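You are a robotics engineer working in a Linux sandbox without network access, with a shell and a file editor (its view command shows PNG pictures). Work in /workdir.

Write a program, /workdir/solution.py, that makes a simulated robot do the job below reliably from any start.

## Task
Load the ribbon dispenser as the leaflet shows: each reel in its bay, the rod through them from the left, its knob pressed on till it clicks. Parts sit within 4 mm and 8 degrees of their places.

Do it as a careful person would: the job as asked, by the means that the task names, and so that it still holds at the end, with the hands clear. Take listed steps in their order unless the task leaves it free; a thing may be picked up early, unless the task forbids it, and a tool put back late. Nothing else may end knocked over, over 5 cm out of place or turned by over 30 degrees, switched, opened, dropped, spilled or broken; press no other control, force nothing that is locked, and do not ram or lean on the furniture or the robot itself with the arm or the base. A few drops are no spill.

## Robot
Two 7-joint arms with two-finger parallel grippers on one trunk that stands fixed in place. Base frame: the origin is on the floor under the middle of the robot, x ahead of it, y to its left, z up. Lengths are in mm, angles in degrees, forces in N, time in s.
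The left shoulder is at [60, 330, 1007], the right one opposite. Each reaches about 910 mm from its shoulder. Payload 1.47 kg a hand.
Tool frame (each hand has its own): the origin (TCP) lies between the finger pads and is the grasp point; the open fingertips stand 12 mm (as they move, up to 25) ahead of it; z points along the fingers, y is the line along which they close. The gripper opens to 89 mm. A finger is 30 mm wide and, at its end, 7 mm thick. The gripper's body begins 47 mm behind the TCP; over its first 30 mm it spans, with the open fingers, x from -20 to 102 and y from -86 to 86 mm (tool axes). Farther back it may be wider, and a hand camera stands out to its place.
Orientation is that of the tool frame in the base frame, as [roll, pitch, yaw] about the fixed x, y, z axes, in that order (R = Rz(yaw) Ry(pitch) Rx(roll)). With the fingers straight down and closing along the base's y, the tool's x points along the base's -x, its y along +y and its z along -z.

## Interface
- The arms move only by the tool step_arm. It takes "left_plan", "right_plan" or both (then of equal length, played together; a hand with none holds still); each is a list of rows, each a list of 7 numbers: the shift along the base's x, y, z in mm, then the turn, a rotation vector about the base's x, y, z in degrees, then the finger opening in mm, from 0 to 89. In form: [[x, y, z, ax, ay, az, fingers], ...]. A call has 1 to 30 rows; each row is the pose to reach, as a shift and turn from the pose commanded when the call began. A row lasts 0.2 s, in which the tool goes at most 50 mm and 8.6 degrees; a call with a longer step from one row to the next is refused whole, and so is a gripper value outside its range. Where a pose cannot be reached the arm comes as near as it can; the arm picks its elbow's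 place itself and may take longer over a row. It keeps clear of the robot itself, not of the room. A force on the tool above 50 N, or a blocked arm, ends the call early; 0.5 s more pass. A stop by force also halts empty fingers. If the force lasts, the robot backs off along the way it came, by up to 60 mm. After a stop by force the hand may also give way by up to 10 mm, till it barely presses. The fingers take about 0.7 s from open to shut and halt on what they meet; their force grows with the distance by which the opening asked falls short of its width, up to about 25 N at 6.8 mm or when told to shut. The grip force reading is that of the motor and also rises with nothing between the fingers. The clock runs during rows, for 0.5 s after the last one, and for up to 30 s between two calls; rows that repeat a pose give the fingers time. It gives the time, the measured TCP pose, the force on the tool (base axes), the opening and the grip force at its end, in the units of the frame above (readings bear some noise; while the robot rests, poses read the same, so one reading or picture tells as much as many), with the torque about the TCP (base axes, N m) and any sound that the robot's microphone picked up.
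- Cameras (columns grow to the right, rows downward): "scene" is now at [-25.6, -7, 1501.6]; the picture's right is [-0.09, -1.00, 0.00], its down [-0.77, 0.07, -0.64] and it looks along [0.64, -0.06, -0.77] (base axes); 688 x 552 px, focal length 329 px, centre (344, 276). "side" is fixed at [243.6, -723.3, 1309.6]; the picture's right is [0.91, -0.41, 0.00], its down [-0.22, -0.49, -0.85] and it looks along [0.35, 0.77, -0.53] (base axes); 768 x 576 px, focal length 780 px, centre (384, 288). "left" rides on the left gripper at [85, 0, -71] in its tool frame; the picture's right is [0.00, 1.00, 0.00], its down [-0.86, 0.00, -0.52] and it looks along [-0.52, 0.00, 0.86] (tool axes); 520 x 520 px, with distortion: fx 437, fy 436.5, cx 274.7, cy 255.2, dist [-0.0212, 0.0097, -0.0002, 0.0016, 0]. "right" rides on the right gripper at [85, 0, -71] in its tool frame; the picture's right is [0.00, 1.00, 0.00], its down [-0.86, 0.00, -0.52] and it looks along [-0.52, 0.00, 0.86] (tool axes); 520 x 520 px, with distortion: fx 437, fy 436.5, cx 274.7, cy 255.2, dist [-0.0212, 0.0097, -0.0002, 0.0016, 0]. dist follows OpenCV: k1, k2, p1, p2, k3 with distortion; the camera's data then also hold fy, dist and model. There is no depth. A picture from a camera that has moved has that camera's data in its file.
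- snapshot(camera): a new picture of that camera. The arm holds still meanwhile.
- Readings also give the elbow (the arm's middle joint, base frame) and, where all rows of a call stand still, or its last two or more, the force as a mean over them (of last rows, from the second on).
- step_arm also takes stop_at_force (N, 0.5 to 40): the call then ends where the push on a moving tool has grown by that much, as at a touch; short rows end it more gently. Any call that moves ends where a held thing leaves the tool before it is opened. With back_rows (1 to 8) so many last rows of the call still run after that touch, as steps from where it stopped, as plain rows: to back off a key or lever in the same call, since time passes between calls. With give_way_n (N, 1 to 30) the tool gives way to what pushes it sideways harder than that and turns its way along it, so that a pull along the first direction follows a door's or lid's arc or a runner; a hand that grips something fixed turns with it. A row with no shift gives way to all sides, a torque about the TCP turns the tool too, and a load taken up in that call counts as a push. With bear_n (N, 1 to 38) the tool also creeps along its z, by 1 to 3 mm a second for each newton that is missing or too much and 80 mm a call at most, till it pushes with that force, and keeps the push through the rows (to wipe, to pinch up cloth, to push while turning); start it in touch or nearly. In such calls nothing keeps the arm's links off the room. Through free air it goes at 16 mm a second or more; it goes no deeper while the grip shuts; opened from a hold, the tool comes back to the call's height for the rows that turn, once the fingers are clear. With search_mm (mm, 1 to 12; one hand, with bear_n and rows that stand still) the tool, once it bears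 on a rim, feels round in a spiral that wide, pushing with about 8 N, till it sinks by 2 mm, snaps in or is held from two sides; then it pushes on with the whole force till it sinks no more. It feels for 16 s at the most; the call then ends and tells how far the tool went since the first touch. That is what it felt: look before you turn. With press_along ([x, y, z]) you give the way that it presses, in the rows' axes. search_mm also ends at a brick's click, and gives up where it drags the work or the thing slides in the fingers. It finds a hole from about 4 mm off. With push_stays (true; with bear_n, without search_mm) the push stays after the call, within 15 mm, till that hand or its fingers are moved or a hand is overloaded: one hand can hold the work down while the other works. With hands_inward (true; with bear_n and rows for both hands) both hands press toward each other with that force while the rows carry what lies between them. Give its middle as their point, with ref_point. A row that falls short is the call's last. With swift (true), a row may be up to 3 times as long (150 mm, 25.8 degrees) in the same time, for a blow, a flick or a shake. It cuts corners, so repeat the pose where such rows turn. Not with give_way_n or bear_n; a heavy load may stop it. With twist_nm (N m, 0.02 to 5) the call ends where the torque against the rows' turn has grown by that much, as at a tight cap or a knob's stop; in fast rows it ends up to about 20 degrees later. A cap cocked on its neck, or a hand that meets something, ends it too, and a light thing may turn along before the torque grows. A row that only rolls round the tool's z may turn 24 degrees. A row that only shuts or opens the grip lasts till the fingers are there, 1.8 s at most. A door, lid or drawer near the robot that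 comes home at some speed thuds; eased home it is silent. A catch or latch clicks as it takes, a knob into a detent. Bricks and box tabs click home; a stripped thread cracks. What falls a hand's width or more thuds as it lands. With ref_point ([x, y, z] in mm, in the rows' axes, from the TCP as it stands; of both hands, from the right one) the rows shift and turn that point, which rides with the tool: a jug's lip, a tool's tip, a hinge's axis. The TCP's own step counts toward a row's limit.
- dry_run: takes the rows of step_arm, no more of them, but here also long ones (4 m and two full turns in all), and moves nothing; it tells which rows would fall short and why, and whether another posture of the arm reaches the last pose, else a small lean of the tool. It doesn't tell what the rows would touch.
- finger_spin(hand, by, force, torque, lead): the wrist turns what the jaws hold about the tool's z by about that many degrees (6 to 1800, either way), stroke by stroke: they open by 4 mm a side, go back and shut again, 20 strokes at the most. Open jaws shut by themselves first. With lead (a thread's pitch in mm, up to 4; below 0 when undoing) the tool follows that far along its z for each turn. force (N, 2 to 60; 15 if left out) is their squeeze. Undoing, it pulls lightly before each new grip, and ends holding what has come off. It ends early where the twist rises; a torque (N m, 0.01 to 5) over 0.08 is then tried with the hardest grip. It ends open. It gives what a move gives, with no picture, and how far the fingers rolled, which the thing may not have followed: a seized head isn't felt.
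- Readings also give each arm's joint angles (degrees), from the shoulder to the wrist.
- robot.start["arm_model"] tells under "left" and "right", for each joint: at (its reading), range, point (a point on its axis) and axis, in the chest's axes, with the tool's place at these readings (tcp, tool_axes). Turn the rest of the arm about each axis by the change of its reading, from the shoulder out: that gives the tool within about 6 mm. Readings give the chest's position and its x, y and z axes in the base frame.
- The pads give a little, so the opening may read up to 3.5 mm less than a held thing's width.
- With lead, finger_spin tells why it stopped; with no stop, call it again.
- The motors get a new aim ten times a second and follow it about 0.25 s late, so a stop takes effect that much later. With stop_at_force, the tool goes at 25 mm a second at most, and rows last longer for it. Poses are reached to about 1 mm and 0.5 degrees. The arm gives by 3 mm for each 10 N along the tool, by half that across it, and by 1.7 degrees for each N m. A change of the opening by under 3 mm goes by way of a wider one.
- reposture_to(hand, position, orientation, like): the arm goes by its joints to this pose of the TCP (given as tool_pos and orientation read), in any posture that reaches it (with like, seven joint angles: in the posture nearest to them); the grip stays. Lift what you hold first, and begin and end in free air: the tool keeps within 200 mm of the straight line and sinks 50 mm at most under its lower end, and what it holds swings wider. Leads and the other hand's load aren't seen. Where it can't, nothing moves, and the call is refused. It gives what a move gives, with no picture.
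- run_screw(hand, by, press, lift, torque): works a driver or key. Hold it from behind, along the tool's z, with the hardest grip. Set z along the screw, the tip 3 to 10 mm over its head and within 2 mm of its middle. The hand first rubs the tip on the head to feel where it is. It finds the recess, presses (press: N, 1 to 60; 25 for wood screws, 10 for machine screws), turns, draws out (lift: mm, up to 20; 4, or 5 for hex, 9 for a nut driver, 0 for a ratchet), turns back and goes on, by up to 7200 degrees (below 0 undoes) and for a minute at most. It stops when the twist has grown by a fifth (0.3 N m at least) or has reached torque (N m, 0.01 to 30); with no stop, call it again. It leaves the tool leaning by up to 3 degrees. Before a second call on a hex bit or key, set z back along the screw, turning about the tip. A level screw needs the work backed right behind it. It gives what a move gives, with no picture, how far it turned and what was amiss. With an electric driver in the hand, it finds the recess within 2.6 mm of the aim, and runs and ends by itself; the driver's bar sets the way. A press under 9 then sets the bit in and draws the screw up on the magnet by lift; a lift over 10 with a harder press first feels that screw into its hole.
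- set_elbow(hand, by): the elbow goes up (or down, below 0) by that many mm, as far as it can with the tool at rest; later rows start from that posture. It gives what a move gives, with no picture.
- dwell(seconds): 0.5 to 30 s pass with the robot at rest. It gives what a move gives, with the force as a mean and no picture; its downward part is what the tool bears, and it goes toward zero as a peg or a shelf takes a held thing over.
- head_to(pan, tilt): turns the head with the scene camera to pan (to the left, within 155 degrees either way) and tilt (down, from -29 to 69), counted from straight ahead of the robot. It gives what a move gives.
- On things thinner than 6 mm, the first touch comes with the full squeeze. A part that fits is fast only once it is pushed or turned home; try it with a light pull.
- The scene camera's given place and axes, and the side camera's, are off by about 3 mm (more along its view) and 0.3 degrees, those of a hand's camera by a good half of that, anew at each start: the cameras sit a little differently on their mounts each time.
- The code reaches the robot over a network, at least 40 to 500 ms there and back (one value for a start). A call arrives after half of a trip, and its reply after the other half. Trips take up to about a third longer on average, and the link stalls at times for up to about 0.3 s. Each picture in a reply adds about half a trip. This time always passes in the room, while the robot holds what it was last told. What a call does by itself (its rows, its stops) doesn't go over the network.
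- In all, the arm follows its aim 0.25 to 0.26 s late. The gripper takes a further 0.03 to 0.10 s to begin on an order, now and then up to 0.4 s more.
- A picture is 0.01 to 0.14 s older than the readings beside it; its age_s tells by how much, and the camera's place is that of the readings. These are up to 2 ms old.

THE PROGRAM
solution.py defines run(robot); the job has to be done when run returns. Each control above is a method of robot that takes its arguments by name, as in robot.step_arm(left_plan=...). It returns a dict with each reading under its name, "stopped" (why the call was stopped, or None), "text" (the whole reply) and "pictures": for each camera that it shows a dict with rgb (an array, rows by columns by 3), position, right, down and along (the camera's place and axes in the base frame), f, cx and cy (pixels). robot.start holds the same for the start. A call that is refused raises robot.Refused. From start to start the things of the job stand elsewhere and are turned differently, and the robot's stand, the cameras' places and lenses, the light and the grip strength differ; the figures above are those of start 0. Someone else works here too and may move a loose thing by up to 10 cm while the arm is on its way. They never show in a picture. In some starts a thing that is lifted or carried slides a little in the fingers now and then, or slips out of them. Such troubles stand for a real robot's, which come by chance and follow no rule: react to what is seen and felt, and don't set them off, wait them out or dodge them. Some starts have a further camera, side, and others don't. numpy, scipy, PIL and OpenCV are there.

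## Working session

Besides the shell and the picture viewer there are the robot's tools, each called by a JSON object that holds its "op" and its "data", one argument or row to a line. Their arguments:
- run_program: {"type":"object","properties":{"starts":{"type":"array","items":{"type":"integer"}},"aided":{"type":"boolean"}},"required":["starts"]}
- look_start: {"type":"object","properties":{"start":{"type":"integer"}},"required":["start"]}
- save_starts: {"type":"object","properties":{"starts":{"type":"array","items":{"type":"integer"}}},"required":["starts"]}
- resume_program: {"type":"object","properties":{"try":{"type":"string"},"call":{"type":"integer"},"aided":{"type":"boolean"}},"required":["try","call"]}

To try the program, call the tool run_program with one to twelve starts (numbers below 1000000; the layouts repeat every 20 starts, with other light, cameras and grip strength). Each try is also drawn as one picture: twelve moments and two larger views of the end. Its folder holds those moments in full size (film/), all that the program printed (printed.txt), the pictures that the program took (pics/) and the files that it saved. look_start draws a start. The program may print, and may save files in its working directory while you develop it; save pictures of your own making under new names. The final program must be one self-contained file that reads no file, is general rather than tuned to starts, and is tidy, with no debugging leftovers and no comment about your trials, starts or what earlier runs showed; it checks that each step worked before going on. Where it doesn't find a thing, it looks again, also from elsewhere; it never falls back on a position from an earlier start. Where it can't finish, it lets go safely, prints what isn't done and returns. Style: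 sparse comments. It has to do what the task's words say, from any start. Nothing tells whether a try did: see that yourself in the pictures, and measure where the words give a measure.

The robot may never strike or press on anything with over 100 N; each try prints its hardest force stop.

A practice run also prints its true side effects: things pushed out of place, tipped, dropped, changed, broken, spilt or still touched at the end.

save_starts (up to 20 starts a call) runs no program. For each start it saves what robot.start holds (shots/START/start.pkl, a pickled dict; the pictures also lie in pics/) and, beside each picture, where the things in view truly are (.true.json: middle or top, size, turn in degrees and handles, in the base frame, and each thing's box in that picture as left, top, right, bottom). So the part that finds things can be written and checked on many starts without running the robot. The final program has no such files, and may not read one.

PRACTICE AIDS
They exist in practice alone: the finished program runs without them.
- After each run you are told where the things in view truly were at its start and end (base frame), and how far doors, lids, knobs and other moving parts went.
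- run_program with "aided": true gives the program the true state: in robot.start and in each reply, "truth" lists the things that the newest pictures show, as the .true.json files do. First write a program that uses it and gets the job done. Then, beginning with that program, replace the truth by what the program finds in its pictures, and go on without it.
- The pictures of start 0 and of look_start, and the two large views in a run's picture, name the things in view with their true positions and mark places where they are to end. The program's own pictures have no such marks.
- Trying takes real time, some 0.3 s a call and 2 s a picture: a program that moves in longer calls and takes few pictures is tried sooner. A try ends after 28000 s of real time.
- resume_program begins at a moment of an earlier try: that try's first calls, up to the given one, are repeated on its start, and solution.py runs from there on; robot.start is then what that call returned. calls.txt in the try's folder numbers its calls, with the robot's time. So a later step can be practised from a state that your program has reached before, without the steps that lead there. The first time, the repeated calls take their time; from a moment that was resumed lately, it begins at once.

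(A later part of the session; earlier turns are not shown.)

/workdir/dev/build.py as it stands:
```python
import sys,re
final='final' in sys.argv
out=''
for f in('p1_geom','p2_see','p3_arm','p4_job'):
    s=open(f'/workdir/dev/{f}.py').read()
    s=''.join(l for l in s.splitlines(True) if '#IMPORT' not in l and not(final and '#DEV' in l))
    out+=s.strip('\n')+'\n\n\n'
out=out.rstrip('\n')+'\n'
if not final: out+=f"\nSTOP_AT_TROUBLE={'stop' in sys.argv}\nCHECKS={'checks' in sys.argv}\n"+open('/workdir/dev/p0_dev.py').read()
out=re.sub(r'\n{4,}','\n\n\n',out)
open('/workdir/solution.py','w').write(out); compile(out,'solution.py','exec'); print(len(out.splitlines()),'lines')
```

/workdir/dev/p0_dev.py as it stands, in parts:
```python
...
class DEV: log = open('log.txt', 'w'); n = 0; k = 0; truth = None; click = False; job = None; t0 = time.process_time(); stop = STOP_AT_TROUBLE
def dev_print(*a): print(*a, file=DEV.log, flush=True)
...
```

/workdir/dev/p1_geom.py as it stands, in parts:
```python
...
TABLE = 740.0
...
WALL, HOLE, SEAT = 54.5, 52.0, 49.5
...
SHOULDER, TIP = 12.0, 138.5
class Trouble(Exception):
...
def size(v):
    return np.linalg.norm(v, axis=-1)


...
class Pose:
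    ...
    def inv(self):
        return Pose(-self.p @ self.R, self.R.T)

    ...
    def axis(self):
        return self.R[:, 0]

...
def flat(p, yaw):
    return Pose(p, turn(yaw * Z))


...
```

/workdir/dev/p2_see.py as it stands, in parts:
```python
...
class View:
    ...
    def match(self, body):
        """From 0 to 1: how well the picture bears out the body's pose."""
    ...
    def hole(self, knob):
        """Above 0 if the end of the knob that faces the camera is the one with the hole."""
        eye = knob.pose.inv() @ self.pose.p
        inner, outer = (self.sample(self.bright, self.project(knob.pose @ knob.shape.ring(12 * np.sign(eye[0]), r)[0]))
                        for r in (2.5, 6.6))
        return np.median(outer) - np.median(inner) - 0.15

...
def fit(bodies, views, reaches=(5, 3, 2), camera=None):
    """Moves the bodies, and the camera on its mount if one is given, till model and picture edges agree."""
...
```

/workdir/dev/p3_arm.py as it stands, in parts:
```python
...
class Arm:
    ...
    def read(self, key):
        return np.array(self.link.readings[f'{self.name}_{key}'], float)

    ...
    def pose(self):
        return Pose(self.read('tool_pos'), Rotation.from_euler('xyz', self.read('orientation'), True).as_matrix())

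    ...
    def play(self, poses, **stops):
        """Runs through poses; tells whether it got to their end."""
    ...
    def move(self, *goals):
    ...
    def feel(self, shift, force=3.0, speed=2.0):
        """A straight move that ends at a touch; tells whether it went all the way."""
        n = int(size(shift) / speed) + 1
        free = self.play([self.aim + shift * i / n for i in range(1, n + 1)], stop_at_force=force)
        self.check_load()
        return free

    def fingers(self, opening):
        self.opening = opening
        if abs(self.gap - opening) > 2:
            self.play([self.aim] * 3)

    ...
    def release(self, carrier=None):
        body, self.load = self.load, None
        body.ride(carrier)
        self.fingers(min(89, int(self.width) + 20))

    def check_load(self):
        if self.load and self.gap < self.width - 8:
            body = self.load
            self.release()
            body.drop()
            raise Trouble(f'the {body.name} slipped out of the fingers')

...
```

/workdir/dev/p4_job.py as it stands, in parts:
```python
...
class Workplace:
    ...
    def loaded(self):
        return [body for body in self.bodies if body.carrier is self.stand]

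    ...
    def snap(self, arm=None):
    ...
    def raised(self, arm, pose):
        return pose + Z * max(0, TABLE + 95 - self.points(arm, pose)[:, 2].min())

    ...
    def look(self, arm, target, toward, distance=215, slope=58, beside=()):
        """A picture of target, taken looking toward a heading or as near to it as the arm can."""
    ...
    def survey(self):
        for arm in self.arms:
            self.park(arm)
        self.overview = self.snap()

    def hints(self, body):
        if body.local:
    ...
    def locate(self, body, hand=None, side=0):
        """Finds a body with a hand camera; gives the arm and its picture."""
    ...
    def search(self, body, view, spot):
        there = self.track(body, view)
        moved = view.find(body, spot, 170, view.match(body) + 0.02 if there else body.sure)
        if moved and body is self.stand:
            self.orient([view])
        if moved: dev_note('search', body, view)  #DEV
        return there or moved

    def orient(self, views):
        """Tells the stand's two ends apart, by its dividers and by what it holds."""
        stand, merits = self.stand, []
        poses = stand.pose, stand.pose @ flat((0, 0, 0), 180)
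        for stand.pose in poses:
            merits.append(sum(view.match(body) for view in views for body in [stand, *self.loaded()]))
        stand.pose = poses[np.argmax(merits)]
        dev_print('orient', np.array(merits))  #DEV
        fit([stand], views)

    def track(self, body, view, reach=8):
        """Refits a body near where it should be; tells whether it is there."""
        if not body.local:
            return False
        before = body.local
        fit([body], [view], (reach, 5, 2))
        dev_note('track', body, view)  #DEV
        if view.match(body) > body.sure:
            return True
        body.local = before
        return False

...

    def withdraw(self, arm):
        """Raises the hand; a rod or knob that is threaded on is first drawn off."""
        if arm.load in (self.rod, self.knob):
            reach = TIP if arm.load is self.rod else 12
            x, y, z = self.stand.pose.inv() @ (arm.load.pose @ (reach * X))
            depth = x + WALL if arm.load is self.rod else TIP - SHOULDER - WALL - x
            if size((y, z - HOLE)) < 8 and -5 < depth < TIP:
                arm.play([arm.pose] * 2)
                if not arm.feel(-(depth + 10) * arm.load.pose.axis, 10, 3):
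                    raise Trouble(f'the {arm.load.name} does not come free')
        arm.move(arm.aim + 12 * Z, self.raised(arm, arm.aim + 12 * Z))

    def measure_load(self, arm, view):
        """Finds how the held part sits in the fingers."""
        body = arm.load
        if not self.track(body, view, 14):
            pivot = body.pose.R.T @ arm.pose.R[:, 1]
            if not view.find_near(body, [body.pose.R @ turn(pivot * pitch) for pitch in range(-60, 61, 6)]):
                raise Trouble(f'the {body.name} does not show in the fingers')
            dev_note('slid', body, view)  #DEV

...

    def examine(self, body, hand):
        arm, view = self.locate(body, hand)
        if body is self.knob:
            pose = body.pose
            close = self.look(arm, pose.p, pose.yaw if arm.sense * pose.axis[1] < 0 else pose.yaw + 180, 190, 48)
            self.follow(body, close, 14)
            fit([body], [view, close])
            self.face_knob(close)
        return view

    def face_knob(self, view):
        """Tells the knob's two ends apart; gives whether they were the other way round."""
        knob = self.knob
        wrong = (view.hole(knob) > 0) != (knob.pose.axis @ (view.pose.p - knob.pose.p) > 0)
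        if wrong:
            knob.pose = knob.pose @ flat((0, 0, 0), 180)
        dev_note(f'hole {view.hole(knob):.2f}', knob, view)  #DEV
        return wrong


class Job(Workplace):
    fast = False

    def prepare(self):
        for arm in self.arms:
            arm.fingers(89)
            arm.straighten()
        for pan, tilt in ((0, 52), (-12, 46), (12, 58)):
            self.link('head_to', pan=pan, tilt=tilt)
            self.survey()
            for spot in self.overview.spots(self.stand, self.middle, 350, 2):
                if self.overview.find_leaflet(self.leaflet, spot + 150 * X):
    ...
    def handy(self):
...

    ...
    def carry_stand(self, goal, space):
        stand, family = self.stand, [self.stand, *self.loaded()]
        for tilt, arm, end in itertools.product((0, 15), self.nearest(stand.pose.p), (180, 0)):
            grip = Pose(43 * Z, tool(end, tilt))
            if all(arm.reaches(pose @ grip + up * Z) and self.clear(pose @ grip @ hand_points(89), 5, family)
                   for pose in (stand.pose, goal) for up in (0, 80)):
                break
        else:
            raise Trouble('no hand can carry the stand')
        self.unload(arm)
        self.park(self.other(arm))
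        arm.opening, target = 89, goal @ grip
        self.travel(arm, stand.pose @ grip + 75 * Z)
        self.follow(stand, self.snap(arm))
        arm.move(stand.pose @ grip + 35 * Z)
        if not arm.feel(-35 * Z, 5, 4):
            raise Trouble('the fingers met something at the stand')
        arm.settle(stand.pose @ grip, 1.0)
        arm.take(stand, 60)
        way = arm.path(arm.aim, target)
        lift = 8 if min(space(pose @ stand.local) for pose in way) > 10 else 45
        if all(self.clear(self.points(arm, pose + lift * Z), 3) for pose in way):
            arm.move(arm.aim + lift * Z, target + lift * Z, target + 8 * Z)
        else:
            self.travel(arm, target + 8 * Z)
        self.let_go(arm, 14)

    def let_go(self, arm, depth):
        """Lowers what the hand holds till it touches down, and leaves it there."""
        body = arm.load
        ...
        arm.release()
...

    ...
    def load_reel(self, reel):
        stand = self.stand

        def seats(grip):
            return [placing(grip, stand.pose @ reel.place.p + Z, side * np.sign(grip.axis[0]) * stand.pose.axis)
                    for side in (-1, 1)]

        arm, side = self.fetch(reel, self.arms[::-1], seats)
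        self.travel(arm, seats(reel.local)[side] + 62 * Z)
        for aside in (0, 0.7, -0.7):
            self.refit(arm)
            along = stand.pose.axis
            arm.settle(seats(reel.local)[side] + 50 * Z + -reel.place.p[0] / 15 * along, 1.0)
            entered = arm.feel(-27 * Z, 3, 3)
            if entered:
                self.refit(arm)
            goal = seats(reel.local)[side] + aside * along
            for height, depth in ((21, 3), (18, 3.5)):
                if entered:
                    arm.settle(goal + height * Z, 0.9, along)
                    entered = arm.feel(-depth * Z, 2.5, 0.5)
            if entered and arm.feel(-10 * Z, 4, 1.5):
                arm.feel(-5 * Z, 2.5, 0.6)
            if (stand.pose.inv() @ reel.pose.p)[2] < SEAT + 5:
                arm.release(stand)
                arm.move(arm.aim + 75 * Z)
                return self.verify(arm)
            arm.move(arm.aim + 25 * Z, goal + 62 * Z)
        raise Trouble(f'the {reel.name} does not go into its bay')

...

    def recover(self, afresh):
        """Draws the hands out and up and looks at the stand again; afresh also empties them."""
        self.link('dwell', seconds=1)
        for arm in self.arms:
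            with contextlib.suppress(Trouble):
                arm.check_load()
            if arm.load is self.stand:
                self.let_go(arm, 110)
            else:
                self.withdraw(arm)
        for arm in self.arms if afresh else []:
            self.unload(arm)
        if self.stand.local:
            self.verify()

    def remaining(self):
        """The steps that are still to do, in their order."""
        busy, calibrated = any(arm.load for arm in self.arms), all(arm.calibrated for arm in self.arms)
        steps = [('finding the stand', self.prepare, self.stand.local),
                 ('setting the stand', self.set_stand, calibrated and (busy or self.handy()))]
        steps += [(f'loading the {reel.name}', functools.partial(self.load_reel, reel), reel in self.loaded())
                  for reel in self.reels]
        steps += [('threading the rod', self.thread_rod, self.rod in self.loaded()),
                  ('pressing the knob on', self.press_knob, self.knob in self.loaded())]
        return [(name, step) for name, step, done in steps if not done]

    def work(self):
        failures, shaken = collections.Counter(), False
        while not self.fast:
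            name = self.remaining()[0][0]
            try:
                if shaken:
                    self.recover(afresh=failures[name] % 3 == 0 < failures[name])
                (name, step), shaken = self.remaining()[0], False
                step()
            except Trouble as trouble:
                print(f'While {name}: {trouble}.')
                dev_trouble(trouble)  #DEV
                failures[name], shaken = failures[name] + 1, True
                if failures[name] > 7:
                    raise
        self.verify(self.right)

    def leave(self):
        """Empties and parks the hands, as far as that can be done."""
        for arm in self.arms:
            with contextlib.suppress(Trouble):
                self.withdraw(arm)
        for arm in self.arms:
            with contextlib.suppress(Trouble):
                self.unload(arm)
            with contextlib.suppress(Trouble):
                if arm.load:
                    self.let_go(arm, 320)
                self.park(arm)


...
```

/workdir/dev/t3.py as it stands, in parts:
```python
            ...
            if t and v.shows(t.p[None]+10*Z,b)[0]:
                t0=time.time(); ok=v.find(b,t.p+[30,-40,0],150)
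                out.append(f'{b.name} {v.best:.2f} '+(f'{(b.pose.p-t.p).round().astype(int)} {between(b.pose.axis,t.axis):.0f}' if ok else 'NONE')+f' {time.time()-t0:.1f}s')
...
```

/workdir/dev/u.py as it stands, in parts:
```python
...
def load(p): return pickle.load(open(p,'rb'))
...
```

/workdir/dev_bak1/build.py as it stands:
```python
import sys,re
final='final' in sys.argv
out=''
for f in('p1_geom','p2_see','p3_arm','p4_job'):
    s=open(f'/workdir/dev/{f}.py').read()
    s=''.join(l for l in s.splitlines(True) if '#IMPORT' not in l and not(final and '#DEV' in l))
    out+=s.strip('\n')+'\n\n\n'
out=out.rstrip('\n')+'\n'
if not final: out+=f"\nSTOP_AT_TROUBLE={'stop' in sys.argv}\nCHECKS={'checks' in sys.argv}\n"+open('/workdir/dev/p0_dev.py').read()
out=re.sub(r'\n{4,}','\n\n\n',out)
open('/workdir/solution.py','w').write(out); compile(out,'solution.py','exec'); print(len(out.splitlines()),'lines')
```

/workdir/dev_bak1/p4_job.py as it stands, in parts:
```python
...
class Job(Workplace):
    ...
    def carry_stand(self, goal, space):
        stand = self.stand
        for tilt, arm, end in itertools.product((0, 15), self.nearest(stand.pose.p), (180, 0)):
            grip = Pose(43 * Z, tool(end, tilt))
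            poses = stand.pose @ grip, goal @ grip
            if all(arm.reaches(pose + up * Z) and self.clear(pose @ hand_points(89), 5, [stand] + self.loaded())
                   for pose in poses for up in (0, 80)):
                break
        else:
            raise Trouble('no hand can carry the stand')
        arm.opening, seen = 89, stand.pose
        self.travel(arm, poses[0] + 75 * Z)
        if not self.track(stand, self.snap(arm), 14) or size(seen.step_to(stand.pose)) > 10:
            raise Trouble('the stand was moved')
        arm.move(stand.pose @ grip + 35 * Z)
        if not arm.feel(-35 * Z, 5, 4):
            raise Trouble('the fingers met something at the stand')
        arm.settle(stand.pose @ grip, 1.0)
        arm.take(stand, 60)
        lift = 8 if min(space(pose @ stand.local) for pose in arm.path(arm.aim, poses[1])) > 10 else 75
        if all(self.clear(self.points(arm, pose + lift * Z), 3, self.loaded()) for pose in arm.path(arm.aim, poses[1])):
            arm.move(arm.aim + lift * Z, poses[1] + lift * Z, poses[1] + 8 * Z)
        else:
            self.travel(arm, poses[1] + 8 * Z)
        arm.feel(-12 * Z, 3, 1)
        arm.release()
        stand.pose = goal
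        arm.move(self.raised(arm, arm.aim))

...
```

```bash
cd /workdir; python - <<'EOF'
def sub(f, a, b):
    s=open(f).read(); assert s.count(a)==1, (f, a, s.count(a)); open(f,'w').write(s.replace(a,b,1))
def cut(f, a, b, new):
    s=open(f).read(); i=s.index(a); k=s.index(b,i); open(f,'w').write(s[:i]+new+s[k:])
j='dev/p4_job.py'
cut(j,"    def orient(self, views):","    def track(",'''    def likeliest(self, poses, views):
        """Of several poses of the stand, takes the one that suits it and its contents best."""
        stand, found = self.stand, []
        for stand.pose in poses:
            fit([stand], views)
            found.append((sum(view.match(b) for view in views for b in [stand, *self.loaded()]), stand.pose))
        stand.pose = max(found, key=lambda pair: pair[0])[1]
        dev_print('likeliest', np.array([m for m, _ in found]))  #DEV

    def orient(self, views):
        self.likeliest([self.stand.pose @ flat((0, 0, 0), yaw) for yaw in (0, 180)], views)

''')
cut(j,"    def withdraw(self, arm):","    def measure_load(",'''    def threaded(self, body):
        """How far the rod is into the stand, or the knob on the rod's end."""
        x, y, z = self.stand.pose.inv() @ body.pose @ ((TIP if body is self.rod else 12) * X)
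        depth = x + WALL if body is self.rod else TIP - SHOULDER - WALL - x
        return depth if size((y, z - HOLE)) < 8 and depth < TIP else -np.inf

    def withdraw(self, arm):
        """Raises the hand. A rod or knob is first drawn off; a knob that pulls the stand along is left on."""
        stand, knob = self.stand, self.knob
        while arm.load in (self.rod, knob) and self.threaded(arm.load) > -4:
            length = 9 if arm.load is knob else self.threaded(self.rod) + 10
            if not arm.feel(-length * arm.load.pose.axis, 10, 2):
                raise Trouble(f'the {arm.load.name} does not come free')
            if arm.load is knob:
                view = self.snap(arm)
                self.measure_load(arm, view)
                self.likeliest([stand.pose, stand.pose + (knob.pose.p - stand.pose @ knob.place.p) * (X + Y)], [view])
                dev_print('pulled', stand.pose.inv() @ knob.pose.p, self.link.clicked)  #DEV
                if self.threaded(knob) > 12:
                    arm.release(stand)
        rise = self.raised(arm, arm.aim).p[2] - arm.aim.p[2]
        if rise > 1:
            arm.move(arm.aim + min(rise, 12) * Z, arm.aim + rise * Z)

''')
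cut(j,"        arm.play([arm.pose] * 2)\n        self.left.move(","    def recover(",'''        arm.relax()
        self.left.move(self.left.aim + -12 * along)
        for hand in self.arms:
            self.withdraw(hand)
        if knob.carrier is not stand:
            raise Trouble('the knob is not fast')

''')
sub(j,"""        for arm in self.arms:
            with contextlib.suppress(Trouble):
                arm.check_load()
            if arm.load is self.stand:""","""        for arm in self.arms:
            with contextlib.suppress(Trouble):
                arm.relax()
        for arm in self.arms:
            if arm.load is self.stand:""")
sub(j,"        self.link('dwell', seconds=1)\n","")
sub(j,"    fast = False\n\n","")
sub(j,"while not self.fast:","while self.knob not in self.loaded():")
sub(j,"""        busy, calibrated = any(arm.load for arm in self.arms), all(arm.calibrated for arm in self.arms)
""","")
sub(j,"calibrated and (busy or self.handy()))]","all(arm.calibrated for arm in self.arms) and self.handy())]")
sub(j,"""                    self.recover(afresh=failures[name] % 3 == 0 < failures[name])
                (name, step), shaken = self.remaining()[0], False
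                step()
""","""                    self.recover(afresh=failures[name] in (3, 6))
                    shaken = False
                else:
                    step()
""")
sub(j,"name = self.remaining()[0][0]","name, step = self.remaining()[0]")
sub(j,"> 10 else 45","> 10 else 75")
sub(j,"arm.feel(-5 * Z, 2.5, 0.6)","arm.feel(-6 * Z, 2.5, 0.6)")
sub(j,"""                if arm.load:
                    self.let_go(arm, 320)""","""                if arm.load:
                    self.let_go(arm, arm.pose.p[2] - TABLE)""")
sub(j,"self.let_go(arm, 110)","self.let_go(arm, arm.pose.p[2] - TABLE - 35)")
sub('dev/p3_arm.py',"    def fingers(self, opening):",'''    def relax(self):
        """Takes back any push that the hand exerts."""
        self.play([self.pose] * 3)
        self.check_load()

    def fingers(self, opening):''')
EOF
python dev/build.py; sed -i 's/v.find(b,t.p+\[30,-40,0\],150)/v.find(b,t.p+[30,-40,0],150,b.sure)/' dev/t3.py; cd dev; cat u.py | head -30; cd ..; python dev/t3.py 0 1 4 | cut -c1-330
```

```text
1437 lines
import pickle,numpy as np,cv2
from PIL import Image
def load(p): return pickle.load(open(p,'rb'))
def sheet(ims,out,cols=3,scale=1,flip=False):
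    ims=[cv2.resize(np.ascontiguousarray(i[::-1,::-1] if flip else i),None,fx=scale,fy=scale,interpolation=cv2.INTER_CUBIC) for i in ims]
    h=max(i.shape[0] for i in ims);w=max(i.shape[1] for i in ims)
    rows=(len(ims)+cols-1)//cols
    S=np.zeros((h*rows,w*cols,3),np.uint8)
    for k,i in enumerate(ims): S[h*(k//cols):h*(k//cols)+i.shape[0],w*(k%cols):w*(k%cols)+i.shape[1]]=i
    Image.fromarray(S).save(out)
def proj(p,P):
    P=np.asarray(P,float);d=P-p['position']
    z=d@p['along'];x=d@p['right']/z;y=d@p['down']/z
    if 'dist' in p:
        k1,k2,p1,p2,k3=p['dist'];r2=x*x+y*y;g=1+k1*r2+k2*r2*r2+k3*r2**3
        x,y=x*g+2*p1*x*y+p2*(r2+2*x*x),y*g+p1*(r2+2*y*y)+2*p2*x*y
    return np.stack([p['cx']+p['f']*x,p['cy']+p.get('fy',p['f'])*y],-1)
def ray(p,uv):
    K=np.array([[p['f'],0,p['cx']],[0,p.get('fy',p['f']),p['cy']],[0,0,1]])
    n=cv2.undistortPoints(np.array(uv,float).reshape(-1,1,2),K,np.array(p.get('dist',np.zeros(5)),float)).reshape(-1,2)
    d=n[:,:1]*p['right']+n[:,1:]*p['down']+p['along']
    return d/np.linalg.norm(d,axis=1,keepdims=True)
def tri(obs):
    A=np.zeros((3,3));b=np.zeros(3)
    for p,uv in obs:
        d=ray(p,[uv])[0];M=np.eye(3)-np.outer(d,d);A+=M;b+=M@p['position']
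    X=np.linalg.solve(A,b)
    return X,[np.round(proj(p,X)-uv,1).tolist() for p,uv in obs]
0 scene leaf True 0.78 [ 697. -142.  740.] -90.4  0.7s | stand [17, 470, 234] | red reel [7] | pink reel [9] | purple reel [7] | rod [6, 162, 152] | knob [1]
0 left stand 0.59 [ 2 -2  0] 0 1.1s | rod 0.51 [ 2 -1 -2] 2 4.6s | knob 0.51 [-1 -3 -1] 87 0.4s
0 right stand 0.57 [-3 -1  0] 0 1.1s | red reel 0.65 [-2 -1 -3] 180 1.0s | pink reel 0.61 [-1 -1 -5] 180 0.8s | purple reel 0.66 [-1 -1 -3] 179 1.0s
1 scene leaf True 0.72 [646.  22. 740.] -86.1 [637.  21. 740.] 0.6s | stand [19, 255, 273] | red reel [16] | pink reel [14, 109] | purple reel [14] | rod [7, 697, 641] | knob [6]
1 left stand 0.54 [-1 -1  0] 0 1.1s | rod 0.66 [-1  0  2] 0 4.6s | knob 0.57 [ 3  0 -7] 87 0.4s
1 right stand 0.54 [-4  3  0] 1 1.2s | red reel 0.60 [ 0  3 -5] 179 0.8s | pink reel 0.59 [ 0  2 -6] 180 0.8s | purple reel 0.65 [ 2  2 -7] 179 0.8s
4 scene leaf True 0.75 [757. -48. 740.] -90.0  0.7s | stand [29, 273, 387] | red reel [21] | pink reel [19, 120] | purple reel [20] | rod [13, 687, 724] | knob [7]
4 left stand 0.58 [2 1 0] 0 0.9s | rod 0.44 [ 17  10 -17] 6 4.5s | knob 0.60 [0 1 0] 16 0.3s
4 right 
```

```bash
cd /workdir; python - <<'EOF'
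def cut(f, a, b, new):
    s=open(f).read(); i=s.index(a); k=s.index(b,i); open(f,'w').write(s[:i]+new+s[k:])
j='dev/p4_job.py'
cut(j,"    def examine(self, body, hand):","    def face_knob(",'''    def examine(self, body, hand):
        """Finds a part; of the knob, also the end with the hole."""
        arm, view = self.locate(body, hand)
        for _ in range(2 if body is self.knob else 0):
            pose = body.pose
            close = self.look(arm, pose.p, pose.yaw if arm.sense * pose.axis[1] < 0 else pose.yaw + 180, 190, 48)
            if not self.search(body, close, pose.p) or size(pose.p - body.pose.p) > 14:
                raise Trouble('the knob is not where it was')
            fit([body], [view, close])
            self.face_knob(close)
            if abs(body.pose.axis @ close.pose.R[:, 2]) > 0.4:
                break
        return view

''')
EOF
python dev/build.py
cat > dev/sum.py <<'EOF'
import sys,glob,re,numpy as np,collections
for n in sys.argv[1:]:
  for d in sorted(glob.glob(f'/workdir/runs/{n}_*')):
    L=open(d+'/log.txt').read().splitlines()
    calls=[l for l in L if l.startswith('  ')]
    t=[l.split()[1] for l in calls if l.split()[1]!='None'][-1]
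    M=collections.defaultdict(list)
    for l in L:
        m=re.match(r'(\w+).*?(stand|red|pink|purple|rod|knob|leaflet)( reel)? \[.*?match \[([^\]]*)\]',l)
        if m: M[m[2]]+=list(map(float,m[4].split()))
    print(d.split('/')[-1],'t',t,'calls',calls[-1].split()[0],' '.join(f'{k}:{np.median(v):.2f}/{np.sort(v)[:2].round(2)}' for k,v in M.items()))
    last=''
    for l in L:
        if l.startswith('  '): last=l.split()[0]
        if l.startswith(('TROUBLE','pulled','slid','hole')) or 'heard' in l: print('    ',last,l[:60] if l.startswith('hole') else (l[:150] if 'heard' not in l else l[:30]+l[l.index("{'heard"):]))
    print('    likeliest',' '.join(l[10:] for l in L if l.startswith('likeliest')))
    print('    END',' '.join(re.sub(r'\s+',' ',l[4:]) for l in L if l.startswith('END')))
EOF
```

```text
1441 lines
```

{"op": "run_program", "data": {
  "starts": [1,2,3,4],
  "aided": true
}}

```text
start 1: the program ran to its end; ended at 699 s after 280 calls; force stops 0; side effects: none; picture: runs/010_start1/film.png
truly, at the start (base frame, mm): ribbon dispenser stand middle [538.0, 12.0, 774.0], turned 77.0 degrees; satin ribbon reel middle [536.0, -290.0, 777.0], turned -169.0 degrees; satin ribbon reel middle [468.0, -303.0, 777.0], turned -169.0 degrees; satin ribbon reel middle [592.0, -279.0, 777.0], turned -169.0 degrees; dispenser rod middle [476.0, 249.0, 766.0], turned -60.0 degrees; rod knob middle [528.0, 202.0, 764.0], turned 85.0 degrees; rod rest middle [504.0, 244.0, 753.0], turned -93.0 degrees; spool cradle middle [524.0, -292.0, 752.0], turned 11.0 degrees; leaflet middle [734.0, 26.0, 873.0], turned -87.0 degrees; letter peg middle [425.0, 480.0, 767.0], turned -90.0 degrees; letter peg middle [480.0, 480.0, 767.0],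 turned -90.0 degrees; letter peg middle [370.0, 480.0, 767.0], turned -90.0 degrees; letter rack middle [425.0, 480.0, 750.0], turned -90.0 degrees
truly, at the end (base frame, mm): ribbon dispenser stand middle [530.0, 12.0, 774.0], turned -91.0 degrees; satin ribbon reel middle [536.0, -290.0, 777.0], turned -169.0 degrees; satin ribbon reel middle [468.0, -303.0, 777.0], turned -169.0 degrees; satin ribbon reel middle [592.0, -279.0, 777.0], turned -169.0 degrees; dispenser rod middle [476.0, 249.0, 766.0], turned -60.0 degrees; rod knob middle [528.0, 202.0, 764.0], turned 85.0 degrees; letter peg middle [370.0, 480.0, 767.0], turned -90.0 degrees; letter peg middle [425.0, 480.0, 767.0], turned -90.0 degrees; letter rack middle [425.0, 480.0, 750.0], turned -90.0 degrees; letter peg middle [480.0, 480.0, 767.0], turned -90.0 degrees; spool cradle middle [524.0, -292.0, 752.0], turned 11.0 degrees; peg holder middle [425.0, 665.0, 758.0], turned -90.0 degrees; rod rest middle [504.0, 244.0, 753.0], turned -93.0 degrees; stamp handle middle [525.0, 665.0, 790.0], turned -90.0 degrees; handle rest middle [525.0, 665.0, 749.0], turned -90.0 degrees
While setting the stand: the right arm was stopped on its way.
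While setting the stand: the stand is not where it was.
While setting the stand: the right arm was stopped on its way.
While setting the stand: the stand is not where it was.
While setting the stand: the right arm was stopped on its way.
While setting the stand: the stand is not where it was.
While setting the stand: the stand is not where it was.
While setting the stand: the stand is not where it was.
Stopped, since the stand is not where it was. Not done: setting the stand, loading the red reel, loading the pink reel, loading the purple reel, threading the rod, pressing the knob on

start 2: the program ran to its end; ended at 708 s after 309 calls; force stops 0; side effects: none; picture: runs/010_start2/film.png
truly, at the start (base frame, mm): ribbon dispenser stand middle [617.0, 5.0, 774.0], turned -74.0 degrees; satin ribbon reel middle [596.0, -266.0, 777.0], turned 157.0 degrees; satin ribbon reel middle [533.0, -239.0, 777.0], turned 157.0 degrees; satin ribbon reel middle [648.0, -289.0, 777.0], turned 157.0 degrees; dispenser rod middle [555.0, 210.0, 766.0], turned -67.0 degrees; rod knob middle [600.0, 156.0, 764.0], turned 78.0 degrees; rod rest middle [582.0, 201.0, 753.0], turned -100.0 degrees; letter peg middle [475.0, 480.0, 767.0], turned -90.0 degrees; letter peg middle [420.0, 480.0, 767.0], turned -90.0 degrees; letter peg middle [530.0, 480.0, 767.0], turned -90.0 degrees; letter rack middle [475.0, 480.0, 750.0], turned -90.0 degrees
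truly, at the end (base frame, mm): ribbon dispenser stand middle [617.0, 5.0, 774.0], turned -74.0 degrees; satin ribbon reel middle [607.0, 39.0, 789.0], turned 16.0 degrees; satin ribbon reel middle [616.0, 8.0, 789.0], turned -164.0 degrees; satin ribbon reel middle [625.0, -25.0, 789.0], turned 15.0 degrees; dispenser rod middle [521.0, -72.0, 748.0], turned 138.0 degrees; rod knob middle [601.0, 156.0, 764.0], turned -39.0 degrees; letter peg middle [420.0, 480.0, 767.0], turned -90.0 degrees; letter peg middle [475.0, 480.0, 767.0], turned -90.0 degrees; letter rack middle [475.0, 480.0, 750.0], turned -90.0 degrees; letter peg middle [530.0, 480.0, 767.0], turned -90.0 degrees; peg holder middle [475.0, 665.0, 758.0], turned -90.0 degrees; spool cradle middle [585.0, -261.0, 752.0], turned -23.0 degrees; stamp handle middle [575.0, 665.0, 790.0], turned -90.0 degrees; handle rest middle [575.0, 665.0, 749.0], turned -90.0 degrees; rod rest middle [582.0, 201.0, 753.0], turned -100.0 degrees
While threading the rod: the right camera cannot get a view.
While threading the rod: the right camera cannot get a view.
While threading the rod: the right camera cannot get a view.
While threading the rod: the right camera cannot get a view.
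While threading the rod: the right camera cannot get a view.
While threading the rod: the right camera cannot get a view.
While threading the rod: the right camera cannot get a view.
While threading the rod: the right camera cannot get a view.
Stopped, since the right camera cannot get a view. Not done: threading the rod, pressing the knob on

start 3: the program ran to its end; ended at 172 s after 77 calls; force stops 0; side effects: none; picture: runs/010_start3/film.png
truly, at the start (base frame, mm): ribbon dispenser stand middle [702.0, 37.0, 774.0], turned 73.0 degrees; satin ribbon reel middle [679.0, -148.0, 777.0], turned -180.0 degrees; satin ribbon reel middle [610.0, -148.0, 777.0], turned -180.0 degrees; satin ribbon reel middle [736.0, -148.0, 777.0], turned -180.0 degrees; dispenser rod middle [667.0, 273.0, 766.0], turned -35.0 degrees; rod knob middle [734.0, 252.0, 764.0], turned 110.0 degrees; letter peg middle [520.0, 530.0, 767.0], turned -90.0 degrees; letter peg middle [575.0, 530.0, 767.0], turned -90.0 degrees; peg holder middle [575.0, 715.0, 758.0], turned -90.0 degrees; letter rack middle [575.0, 530.0, 750.0], turned -90.0 degrees; spool cradle middle [667.0, -148.0, 752.0], turned 0.0 degrees; letter peg middle [630.0, 530.0, 767.0], turned -90.0 degrees; letter peg middle [520.0, 900.0, 767.0], turned -90.0 degrees; stamp handle middle [675.0, 715.0, 790.0], turned -90.0 degrees; letter peg middle [575.0, 900.0, 767.0], turned -90.0 degrees; handle rest middle [675.0, 715.0, 749.0], turned -90.0 degrees
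truly, at the end (base frame, mm): ribbon dispenser stand middle [702.0, 37.0, 774.0], turned 73.0 degrees; satin ribbon reel middle [679.0, -148.0, 777.0], turned -180.0 degrees; satin ribbon reel middle [610.0, -148.0, 777.0], turned -180.0 degrees; satin ribbon reel middle [736.0, -148.0, 777.0], turned -180.0 degrees; dispenser rod middle [667.0, 273.0, 766.0], turned -35.0 degrees; rod knob middle [734.0, 252.0, 764.0], turned 110.0 degrees; letter peg middle [520.0, 530.0, 767.0], turned -90.0 degrees; letter peg middle [575.0, 530.0, 767.0], turned -90.0 degrees; letter rack middle [575.0, 530.0, 750.0], turned -90.0 degrees; letter peg middle [630.0, 530.0, 767.0], turned -90.0 degrees
While setting the stand: no hand can carry the stand.
While setting the stand: no hand can carry the stand.
While setting the stand: no hand can carry the stand.
While setting the stand: no hand can carry the stand.
While setting the stand: no hand can carry the stand.
While setting the stand: no hand can carry the stand.
While setting the stand: no hand can carry the stand.
While setting the stand: no hand can carry the stand.
Stopped, since no hand can carry the stand. Not done: setting the stand, loading the red reel, loading the pink reel, loading the purple reel, threading the rod, pressing the knob on

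start 4: the program ran to its end; ended at 395 s after 168 calls; force stops 0; side effects: none; picture: runs/010_start4/film.png
truly, at the start (base frame, mm): ribbon dispenser stand middle [637.0, -80.0, 774.0], turned -31.0 degrees; satin ribbon reel middle [632.0, -266.0, 777.0], turned 176.0 degrees; satin ribbon reel middle [563.0, -261.0, 777.0], turned 176.0 degrees; satin ribbon reel middle [689.0, -269.0, 777.0], turned 176.0 degrees; dispenser rod middle [622.0, 261.0, 766.0], turned -67.0 degrees; rod knob middle [668.0, 208.0, 764.0], turned 77.0 degrees; rod rest middle [649.0, 253.0, 753.0], turned -100.0 degrees; letter peg middle [470.0, 480.0, 767.0], turned -90.0 degrees; letter peg middle [525.0, 480.0, 767.0], turned -90.0 degrees
truly, at the end (base frame, mm): ribbon dispenser stand middle [618.0, -7.0, 774.0], turned -88.0 degrees; satin ribbon reel middle [562.0, -183.0, 749.0], turned 56.0 degrees; satin ribbon reel middle [562.0, -263.0, 777.0], turned -93.0 degrees; satin ribbon reel middle [689.0, -270.0, 777.0], turned -93.0 degrees; dispenser rod middle [622.0, 261.0, 766.0], turned -67.0 degrees; rod knob middle [668.0, 208.0, 764.0], turned 77.0 degrees; letter peg middle [470.0, 480.0, 767.0], turned -90.0 degrees; letter peg middle [525.0, 480.0, 767.0], turned -90.0 degrees; letter rack middle [525.0, 480.0, 750.0], turned -90.0 degrees; letter peg middle [580.0, 480.0, 767.0], turned -90.0 degrees; peg holder middle [525.0, 665.0, 758.0], turned -90.0 degrees; spool cradle middle [620.0, -266.0, 752.0], turned -3.0 degrees; stamp handle middle [625.0, 665.0, 790.0], turned -90.0 degrees
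While setting the stand: the stand is not where it was.
While setting the stand: the stand slipped out of the fingers.
While loading the red reel: the red reel slipped out of the fingers.
While loading the red reel: the right hand met something on its way down.
While loading the red reel: the right hand met something on its way down.
While loading the red reel: the right hand met something on its way down.
While loading the red reel: the right hand met something on its way down.
While loading the red reel: the right hand met something on its way down.
While loading the red reel: the right hand met something on its way down.
While loading the red reel: the right hand met something on its way down.
Stopped, since the right hand met something on its way down. Not done: loading the red reel, loading the pink reel, loading the purple reel, threading the rod, pressing the knob on
```

```bash
cd /workdir; python dev/sum.py 010 | cut -c1-250; head -60 runs/010_start1/log.txt | cut -c1-250
```

```text
010_start1 t 698.8 calls 280 leaflet:0.67/[0.67] stand:0.34/[0. 0.]
     61 TROUBLE the right arm was stopped on its way
     106 TROUBLE the stand is not where it was
     141 TROUBLE the right arm was stopped on its way
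     174 TROUBLE the stand is not where it was
     208 TROUBLE the right arm was stopped on its way
     230 TROUBLE the stand is not where it was
     263 TROUBLE the stand is not where it was
     278 TROUBLE the stand is not where it was
    likeliest [0.49 0.4 ] [1.54 1.29]
    END 
010_start2 t 707.8 calls 309 leaflet:0.79/[0.79] stand:0.49/[0.25 0.4 ] red:0.61/[0.53 0.55] pink:0.65/[0.55 0.57] purple:0.64/[0.59 0.62] rod:0.64/[0.26 0.46]
     175 TROUBLE the right camera cannot get a view
     186 TROUBLE the right camera cannot get a view
     197 TROUBLE the right camera cannot get a view
     230 TROUBLE the right camera cannot get a view
     241 TROUBLE the right camera cannot get a view
     252 TROUBLE the right camera cannot get a view
     284 TROUBLE the right camera cannot get a view
     295 TROUBLE the right camera cannot get a view
    likeliest [0.52 0.45] [1.65 1.4 ] [1.53 1.29]
    END red reel [-35.07 -0.12 49.43] pink reel [-3.46 -0.15 48.84] purple reel [30.92 -0.14 49.23]
010_start3 t 170.4 calls 77 leaflet:0.69/[0.69] stand:0.54/[0.21 0.47]
     21 TROUBLE no hand can carry the stand
     29 TROUBLE no hand can carry the stand
     37 TROUBLE no hand can carry the stand
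     45 TROUBLE no hand can carry the stand
     53 TROUBLE no hand can carry the stand
     61 TROUBLE no hand can carry the stand
     69 TROUBLE no hand can carry the stand
     77 TROUBLE no hand can carry the stand
    likeliest [0.49 0.41] [1.58 1.34]
    END 
010_start4 t 395.0 calls 168 leaflet:0.76/[0.76] stand:0.55/[0.14 0.35] red:0.72/[0.05 0.6 ]
     16 TROUBLE the stand is not where it was
     45 TROUBLE the stand slipped out of the fingers
     85   85 176.2 right n22 [-12.9 29{'heard': 'thud', 'stopped in row 14 (right hand)': 'the held thing left the tool; the commanded pose is now the measured one'}
     87 TROUBLE the red reel slipped out of the fingers
     100 TROUBLE the right hand met something on its way down
     111 TROUBLE the right hand met something on its way down
     122 TROUBLE the right hand met something on its way down
     133 TROUBLE the right hand met something on its way down
     144 TROUBLE the right hand met something on its way down
     155 TROUBLE the right hand met something on its way down
     166 TROUBLE the right hand met something on its way down
    likeliest [0.47 0.41] [1.7  1.47] [1.67 1.43]
    END 
  1 None snapshot left {'taken': ''} cpu 0
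  2 None snapshot right {'taken': ''} cpu 0
  3 2.9 reposture_to   cpu 0
  4 5.5 reposture_to   cpu 0
  5 6.7 head_to   cpu 0
  7 None snapshot scene {'taken': ''} cpu 0
leaflet leaflet [634.06  24.16 740.  ] yaw -86.48 pitch 0.00 match [0.67]  
  8 13.8 left n20 [ 147.2 -447.5 -139.3    0.9   -0.2  -59.9   89. ]  -> [497.5, -16.6, 890.3] F [0.43, 0.24, -0.15] gap 88.9 J [ 32 102 -81]  
  10 None snapshot left {'taken': ''} cpu 1
track stand [521.37   8.4  740.  ] yaw -96.50 pitch -0.00 match [0.21]  ([538.0, 12.0, 774.0], 77.0, 0)
likeliest [0.49 0.4 ]
search stand [538.87  12.06 740.  ] yaw 77.54 pitch 0.00 match [0.49]  ([538.0, 12.0, 774.0], 77.0, 0)
  11 22.0 left n21 [ 65.6  13.5 -12.7  -0.   -0.   99.9  89. ]  -> [562.5, -3.5, 878.3] F [-0.08, 0.2, 0.0] gap 88.9 J [13 89  8]  
  13 None snapshot left {'taken': ''} cpu 3
track stand [537.76  13.48 740.  ] yaw 77.32 pitch 0.00 match [0.48]  ([538.0, 12.0, 774.0], 77.0, 0)
  14 29.8 left n27 [-28.4  45.   -0.4   0.1   0.  130.1  89. ]  -> [534.6, 41.7, 877.8] F [-0.05, -0.04, 0.03] gap 88.9 J [ -8 105 128]  
  16 None snapshot left {'taken': ''} cpu 3
track stand [536.92  11.94 740.  ] yaw 77.24 pitch 0.00 match [0.49]  ([538.0, 12.0, 774.0], 77.0, 0)
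likeliest [1.54 1.29]
calibrate [ 0.17 -0.15  1.05  0.06  0.2  -0.33] stand [537.73  12.49 740.  ] yaw 77.77 pitch 0.00 match [0.52 0.51 0.51]  ([538.0, 12.0, 774.0], 77.0, 0)
  17 39.5 left n30 [-176.6  371.9  145.9    0.3   -1.3 -162.7   89. ]  -> [358.0, 412.4, 1023.7] F [-0.1, 0.2, -0.2] gap 88.9 J [-33 137 -56]  
  18 41.2 left n5 [-7.8 16.4  6.4 -0.  -0.  -7.2 89. ]  -> [350.1, 429.2, 1029.3] F [-0.2, 0.41, -0.16] gap 88.9 J [-35 136 -64]  
  19 43.1 reposture_to   cpu 5
  21 None snapshot scene {'taken': ''} cpu 5
  22 49.5 left n20 [ 187.7 -417.9 -171.2    0.    -0.1  -32.2   89. ]  -> [537.8, 12.1, 858.6] F [0.02, -0.17, 0.02] gap 88.9 J [ 29 100 -58]  
  24 None snapshot left {'taken': ''} cpu 5
track stand [537.76  12.29 740.  ] yaw 77.71 pitch 0.00 match [0.55]  ([538.0, 12.0, 774.0], 77.0, 0)
  25 52.7 left n4 [  0.   -0.  -40.3   0.    0.   -0.1  89. ]  -> [537.3, 12.6, 818.0] F [0.48, -0.19, 0.08] gap 88.9 J [ 28 102 -56]  
  26 55.2 left n9 [  0.   0. -35.   0.   0.   0.  89.] 5 -> [537.8, 12.6, 783.4] F [0.9, 0.1, -0.3] gap 88.9 J [ 26 102 -55]  
  27 56.9 left n3 [0. 0. 0. 0. 0. 0. 0.]  -> [537.7, 12.6, 783.8] F [-0.39, -0.1, 0.32] gap 60.0 J [ 26 102 -55]  
  28 63.6 left n30 [ -6.6  -0.4   8.   -0.1   0.  167.6   0. ]  -> [530.8, 11.5, 790.8] F [-0.7, 0.0, -3.6] gap 60.0 J [ -5 104  96]  
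  29 66.3 left n10 [-1.  -0.1 -0.  -0.  -0.  24.7  0. ]  -> [530.7, 11.8, 791.6] F [0.03, -0.21, -4.37] gap 60.0 J [-10 104 119]  
  30 68.5 left n10 [  0.   0. -14.   0.   0.   0.   0.] 3 -> [530.4, 11.4, 783.8] F [0.1, 1.3, -3.0] gap 60.0 J [-10 104 119] stopped in row 7 (left hand): the force on the tool changed by as much as was asked; the commanded pose now lies on the row'
  32 71.1 left n3 [ 0.  0.  0.  0.  0.  0. 80.]  -> [531.3, 11.6, 783.5] F [-0.06, -0.16, -0.45] gap 79.7 J [-10 104 119]  
  33 72.8 left n5 [ 0.   0.  66.8 -0.   0.   0.  80. ]  -> [530.5, 12.4, 852.2] F [-0.32, 0.06, -0.13] gap 80.0 J [-11 102 120]  
  34 79.7 left n30 [-177.9  412.2  176.1   -0.1   -0.  -157.6   80. ]  -> [352.1, 423.7, 1026.4] F [0.7, 0.1, 0.1] gap 79.5 J [-36 136 -60]  
  35 81.0 left n3 [-2.6  5.9  2.5 -0.   0.  -2.3 80. ]  -> [349.2, 430.4, 1028.8] F [-0.03, 0.07, 0.22] gap 79.5 J [-37 136 -62]  
  36 82.9 reposture_to   cpu 5
  37 87.8 right n21 [ 156.7  468.4 -138.    -1.2   -0.1   60.1   89. ]  -> [507.4, 39.0, 890.5] F [0.0, 0.36, -0.04] gap 88.8 J [ 32  96 -79]  
  39 None snapshot right {'taken': ''} cpu 5
track stand [530.98  14.57 740.  ] yaw -90.30 pitch 0.00 match [0.32]  ([530.0, 12.0, 774.0], -91.0, 0)
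  40 95.6 right n21 [-157.2 -468.5  138.9    0.9    0.1  -60.    89. ]  -> [350.0, -429.5, 1030.8] F [-0.3, -0.07, 0.07] gap 88.8 J [  1 137 -90]  
  42 None snapshot scene {'taken': ''} cpu 7
  43 102.2 right n21 [ 193.3  457.1 -138.7   -0.6    0.5  -20.1   89. ]  -> [542.0, 26.5, 892.4] F [-0.12, 0.14, 0.27] gap 88.8 J [35 88 -1]  
  45 None snapshot right {'taken': ''} cpu 7
track stand [534.22  12.7  740.  ] yaw -90.24 pitch -0.00 match [0.34]  ([530.0, 12.0, 774.0], -91.0, 0)
  46 112.0 right n30 [ -85.3  211.1   -5.5   23.3  -16.4 -130.8   89. ]  -> [457.9, 237.6, 886.3] F [-0.1, 0.4, 0.0] gap 88.8 J [  0  71 155]  
  47 113.1 right n2 [ 0.  0.  0.  0.  0.  0. 89.]  -> [457.6, 237.9, 886.2] F [-0.06, -0.13, -0.16] gap 88.8 J [  0  71 155]  
  49 None snapshot right {'taken': ''} cpu 8
track stand [530.17  11.59 740.  ] yaw -90.39 pitch 0.00 match [0.]  ([530.0, 12.0, 774.0], -91.0, 0)
  50 122.8 right n30 [-102.9 -639.8  137.5  -25.4   12.6  143.9   89. ]  -> [354.5, -401.5, 1023.0] F [-0.1, 0.1, -0.1] gap 88.8 J [-30 137 -58]  
  51 124.5 right n5 [ -4.5 -28.2   6.1  -0.6  -0.7   6.4  89. ]  -> [349.3, -429.8, 1030.3] F [0.12, -0.28, -0.03] gap 88.8 J [-33 136 -65]  
  52 126.4 reposture_to   cpu 10
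  54 None snapshot scene {'taken': ''} cpu 10
  55 132.8 right n20 [ 148.5  456.1 -138.4   -0.7    0.1   59.8   89. ]  -> [498.6, 26.0, 891.3] F [0.4, 0.18, 0.36] gap 88.8 J [ 31 100 -80]  
  57 None snapshot right {'taken': ''} cpu 10
track stand [530.87  14.94 740.  ] yaw -90.38 pitch 0.00 match [0.35]  ([530.0, 12.0, 774.0], -91.0, 0)
  58 141.8 right n24 [-21.1 260.6   0.7  17.4 -18.2 -90.4  89. ]  -> [478.1, 284.3, 893.0] F [0.5, 0.4, 0.3] gap 88.8 J [ 5 48 30]  
  60 None snapshot right {'taken': ''} cpu 13
track stand [532.27   7.89 740.  ] yaw -78.57 pitch -0.00 match [0.]  ([530.0, 12.0, 774.0], -91.0, 0)
```

```bash
cd /workdir; cat > dev/m.py <<'EOF'
import sys,glob,cv2,numpy as np
d=glob.glob(f'/workdir/runs/{sys.argv[1]}')[0]
ims=[]
for p in sys.argv[2:]:
    f=sorted(glob.glob(d+'/'+p+'*'))
    f=[x for x in f if x.endswith(('png','jpg'))]
    if not f: print('no',p); continue
    im=cv2.imread(f[0]); s=520/im.shape[0]; im=cv2.resize(im,None,fx=s,fy=s,interpolation=cv2.INTER_AREA)[:520,:690]
    cv2.putText(im,f[0].split('/')[-1],(5,15),0,.5,(255,255,255),1); ims.append(im)
w=max(i.shape[1] for i in ims); c=3 if w<=520 and len(ims)!=4 else 2; c=min(c,len(ims)); r=(len(ims)+c-1)//c
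S=np.zeros((520*r,w*c,3),np.uint8)
for k,i in enumerate(ims): S[520*(k//c):520*(k//c)+i.shape[0],w*(k%c):w*(k%c)+i.shape[1]]=i
cv2.imwrite('/workdir/v/a.png',S)
EOF
python dev/m.py 010_start1 o016 o039 o045 o049 o057 o060; sed -n 60,75p runs/010_start1/log.txt | cut -c1-330
```

```text
track stand [532.27   7.89 740.  ] yaw -78.57 pitch -0.00 match [0.]  ([530.0, 12.0, 774.0], -91.0, 0)
  61 147.2 right n30 [ 118.2 -204.1   -0.9   27.7    7.  -147.5   89. ]  -> [496.1, 251.3, 892.2] F [1.2, -0.5, 0.6] gap 88.8 J [ 1 23 44]  
TROUBLE the right arm was stopped on its way
  62 148.5 left n3 [-0.3  0.1  0.4  0.  -0.1 -0.  80. ]  -> [349.9, 430.0, 1030.3] F [0.14, -0.16, 0.11] gap 79.7 J [  1 137 -90]  
  63 149.8 right n3 [-0.1  0.   0.2 -0.1 -0.   0.1 89. ]  -> [496.0, 251.2, 892.3] F [-0.07, -0.31, 0.39] gap 88.8 J [ 1 23 44]  
  64 156.2 right n28 [-146.  -681.3  137.6   -0.7   19.1   53.3   89. ]  -> [349.8, -431.0, 1029.3] F [-0.34, -0.31, -0.17] gap 88.8 J [-28 136 -71]  
  65 157.8 reposture_to   cpu 14
  66 162.6 left n20 [ 155.9 -445.3 -140.     0.7    0.   -60.    89. ]  -> [505.1, -15.2, 891.4] F [0.43, -0.23, 0.02] gap 88.8 J [ 31 101 -82]  
  68 None snapshot left {'taken': ''} cpu 14
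track stand [530.19  11.48 740.  ] yaw -90.08 pitch 0.00 match [0.5]  ([530.0, 12.0, 774.0], -91.0, 0)
  69 170.2 left n20 [-155.4  445.3  139.2   -0.9    0.1   60.1   89. ]  -> [349.8, 431.2, 1029.9] F [-0.21, 0.0, 0.3] gap 88.8 J [  1 137 -90]  
  71 None snapshot scene {'taken': ''} cpu 16
  72 176.8 right n21 [ 157.2  468.2 -138.5   -0.8   -0.    60.1   89. ]  -> [507.4, 38.3, 891.2] F [0.06, 0.3, -0.09] gap 88.8 J [ 32  96 -79]  
  74 None snapshot right {'taken': ''} cpu 16
track stand [530.89  15.04 740.  ] yaw -90.35 pitch 0.00 match [0.34]  ([530.0, 12.0, 774.0], -91.0, 0)
  75 184.7 right n21 [-157.2 -468.1  138.6    0.8    0.   -60.1   89. ]  -> [349.7, -430.3, 1030.0] F [0.12, 0.17, -0.03] gap 88.8 J [  1 137 -90]  
```

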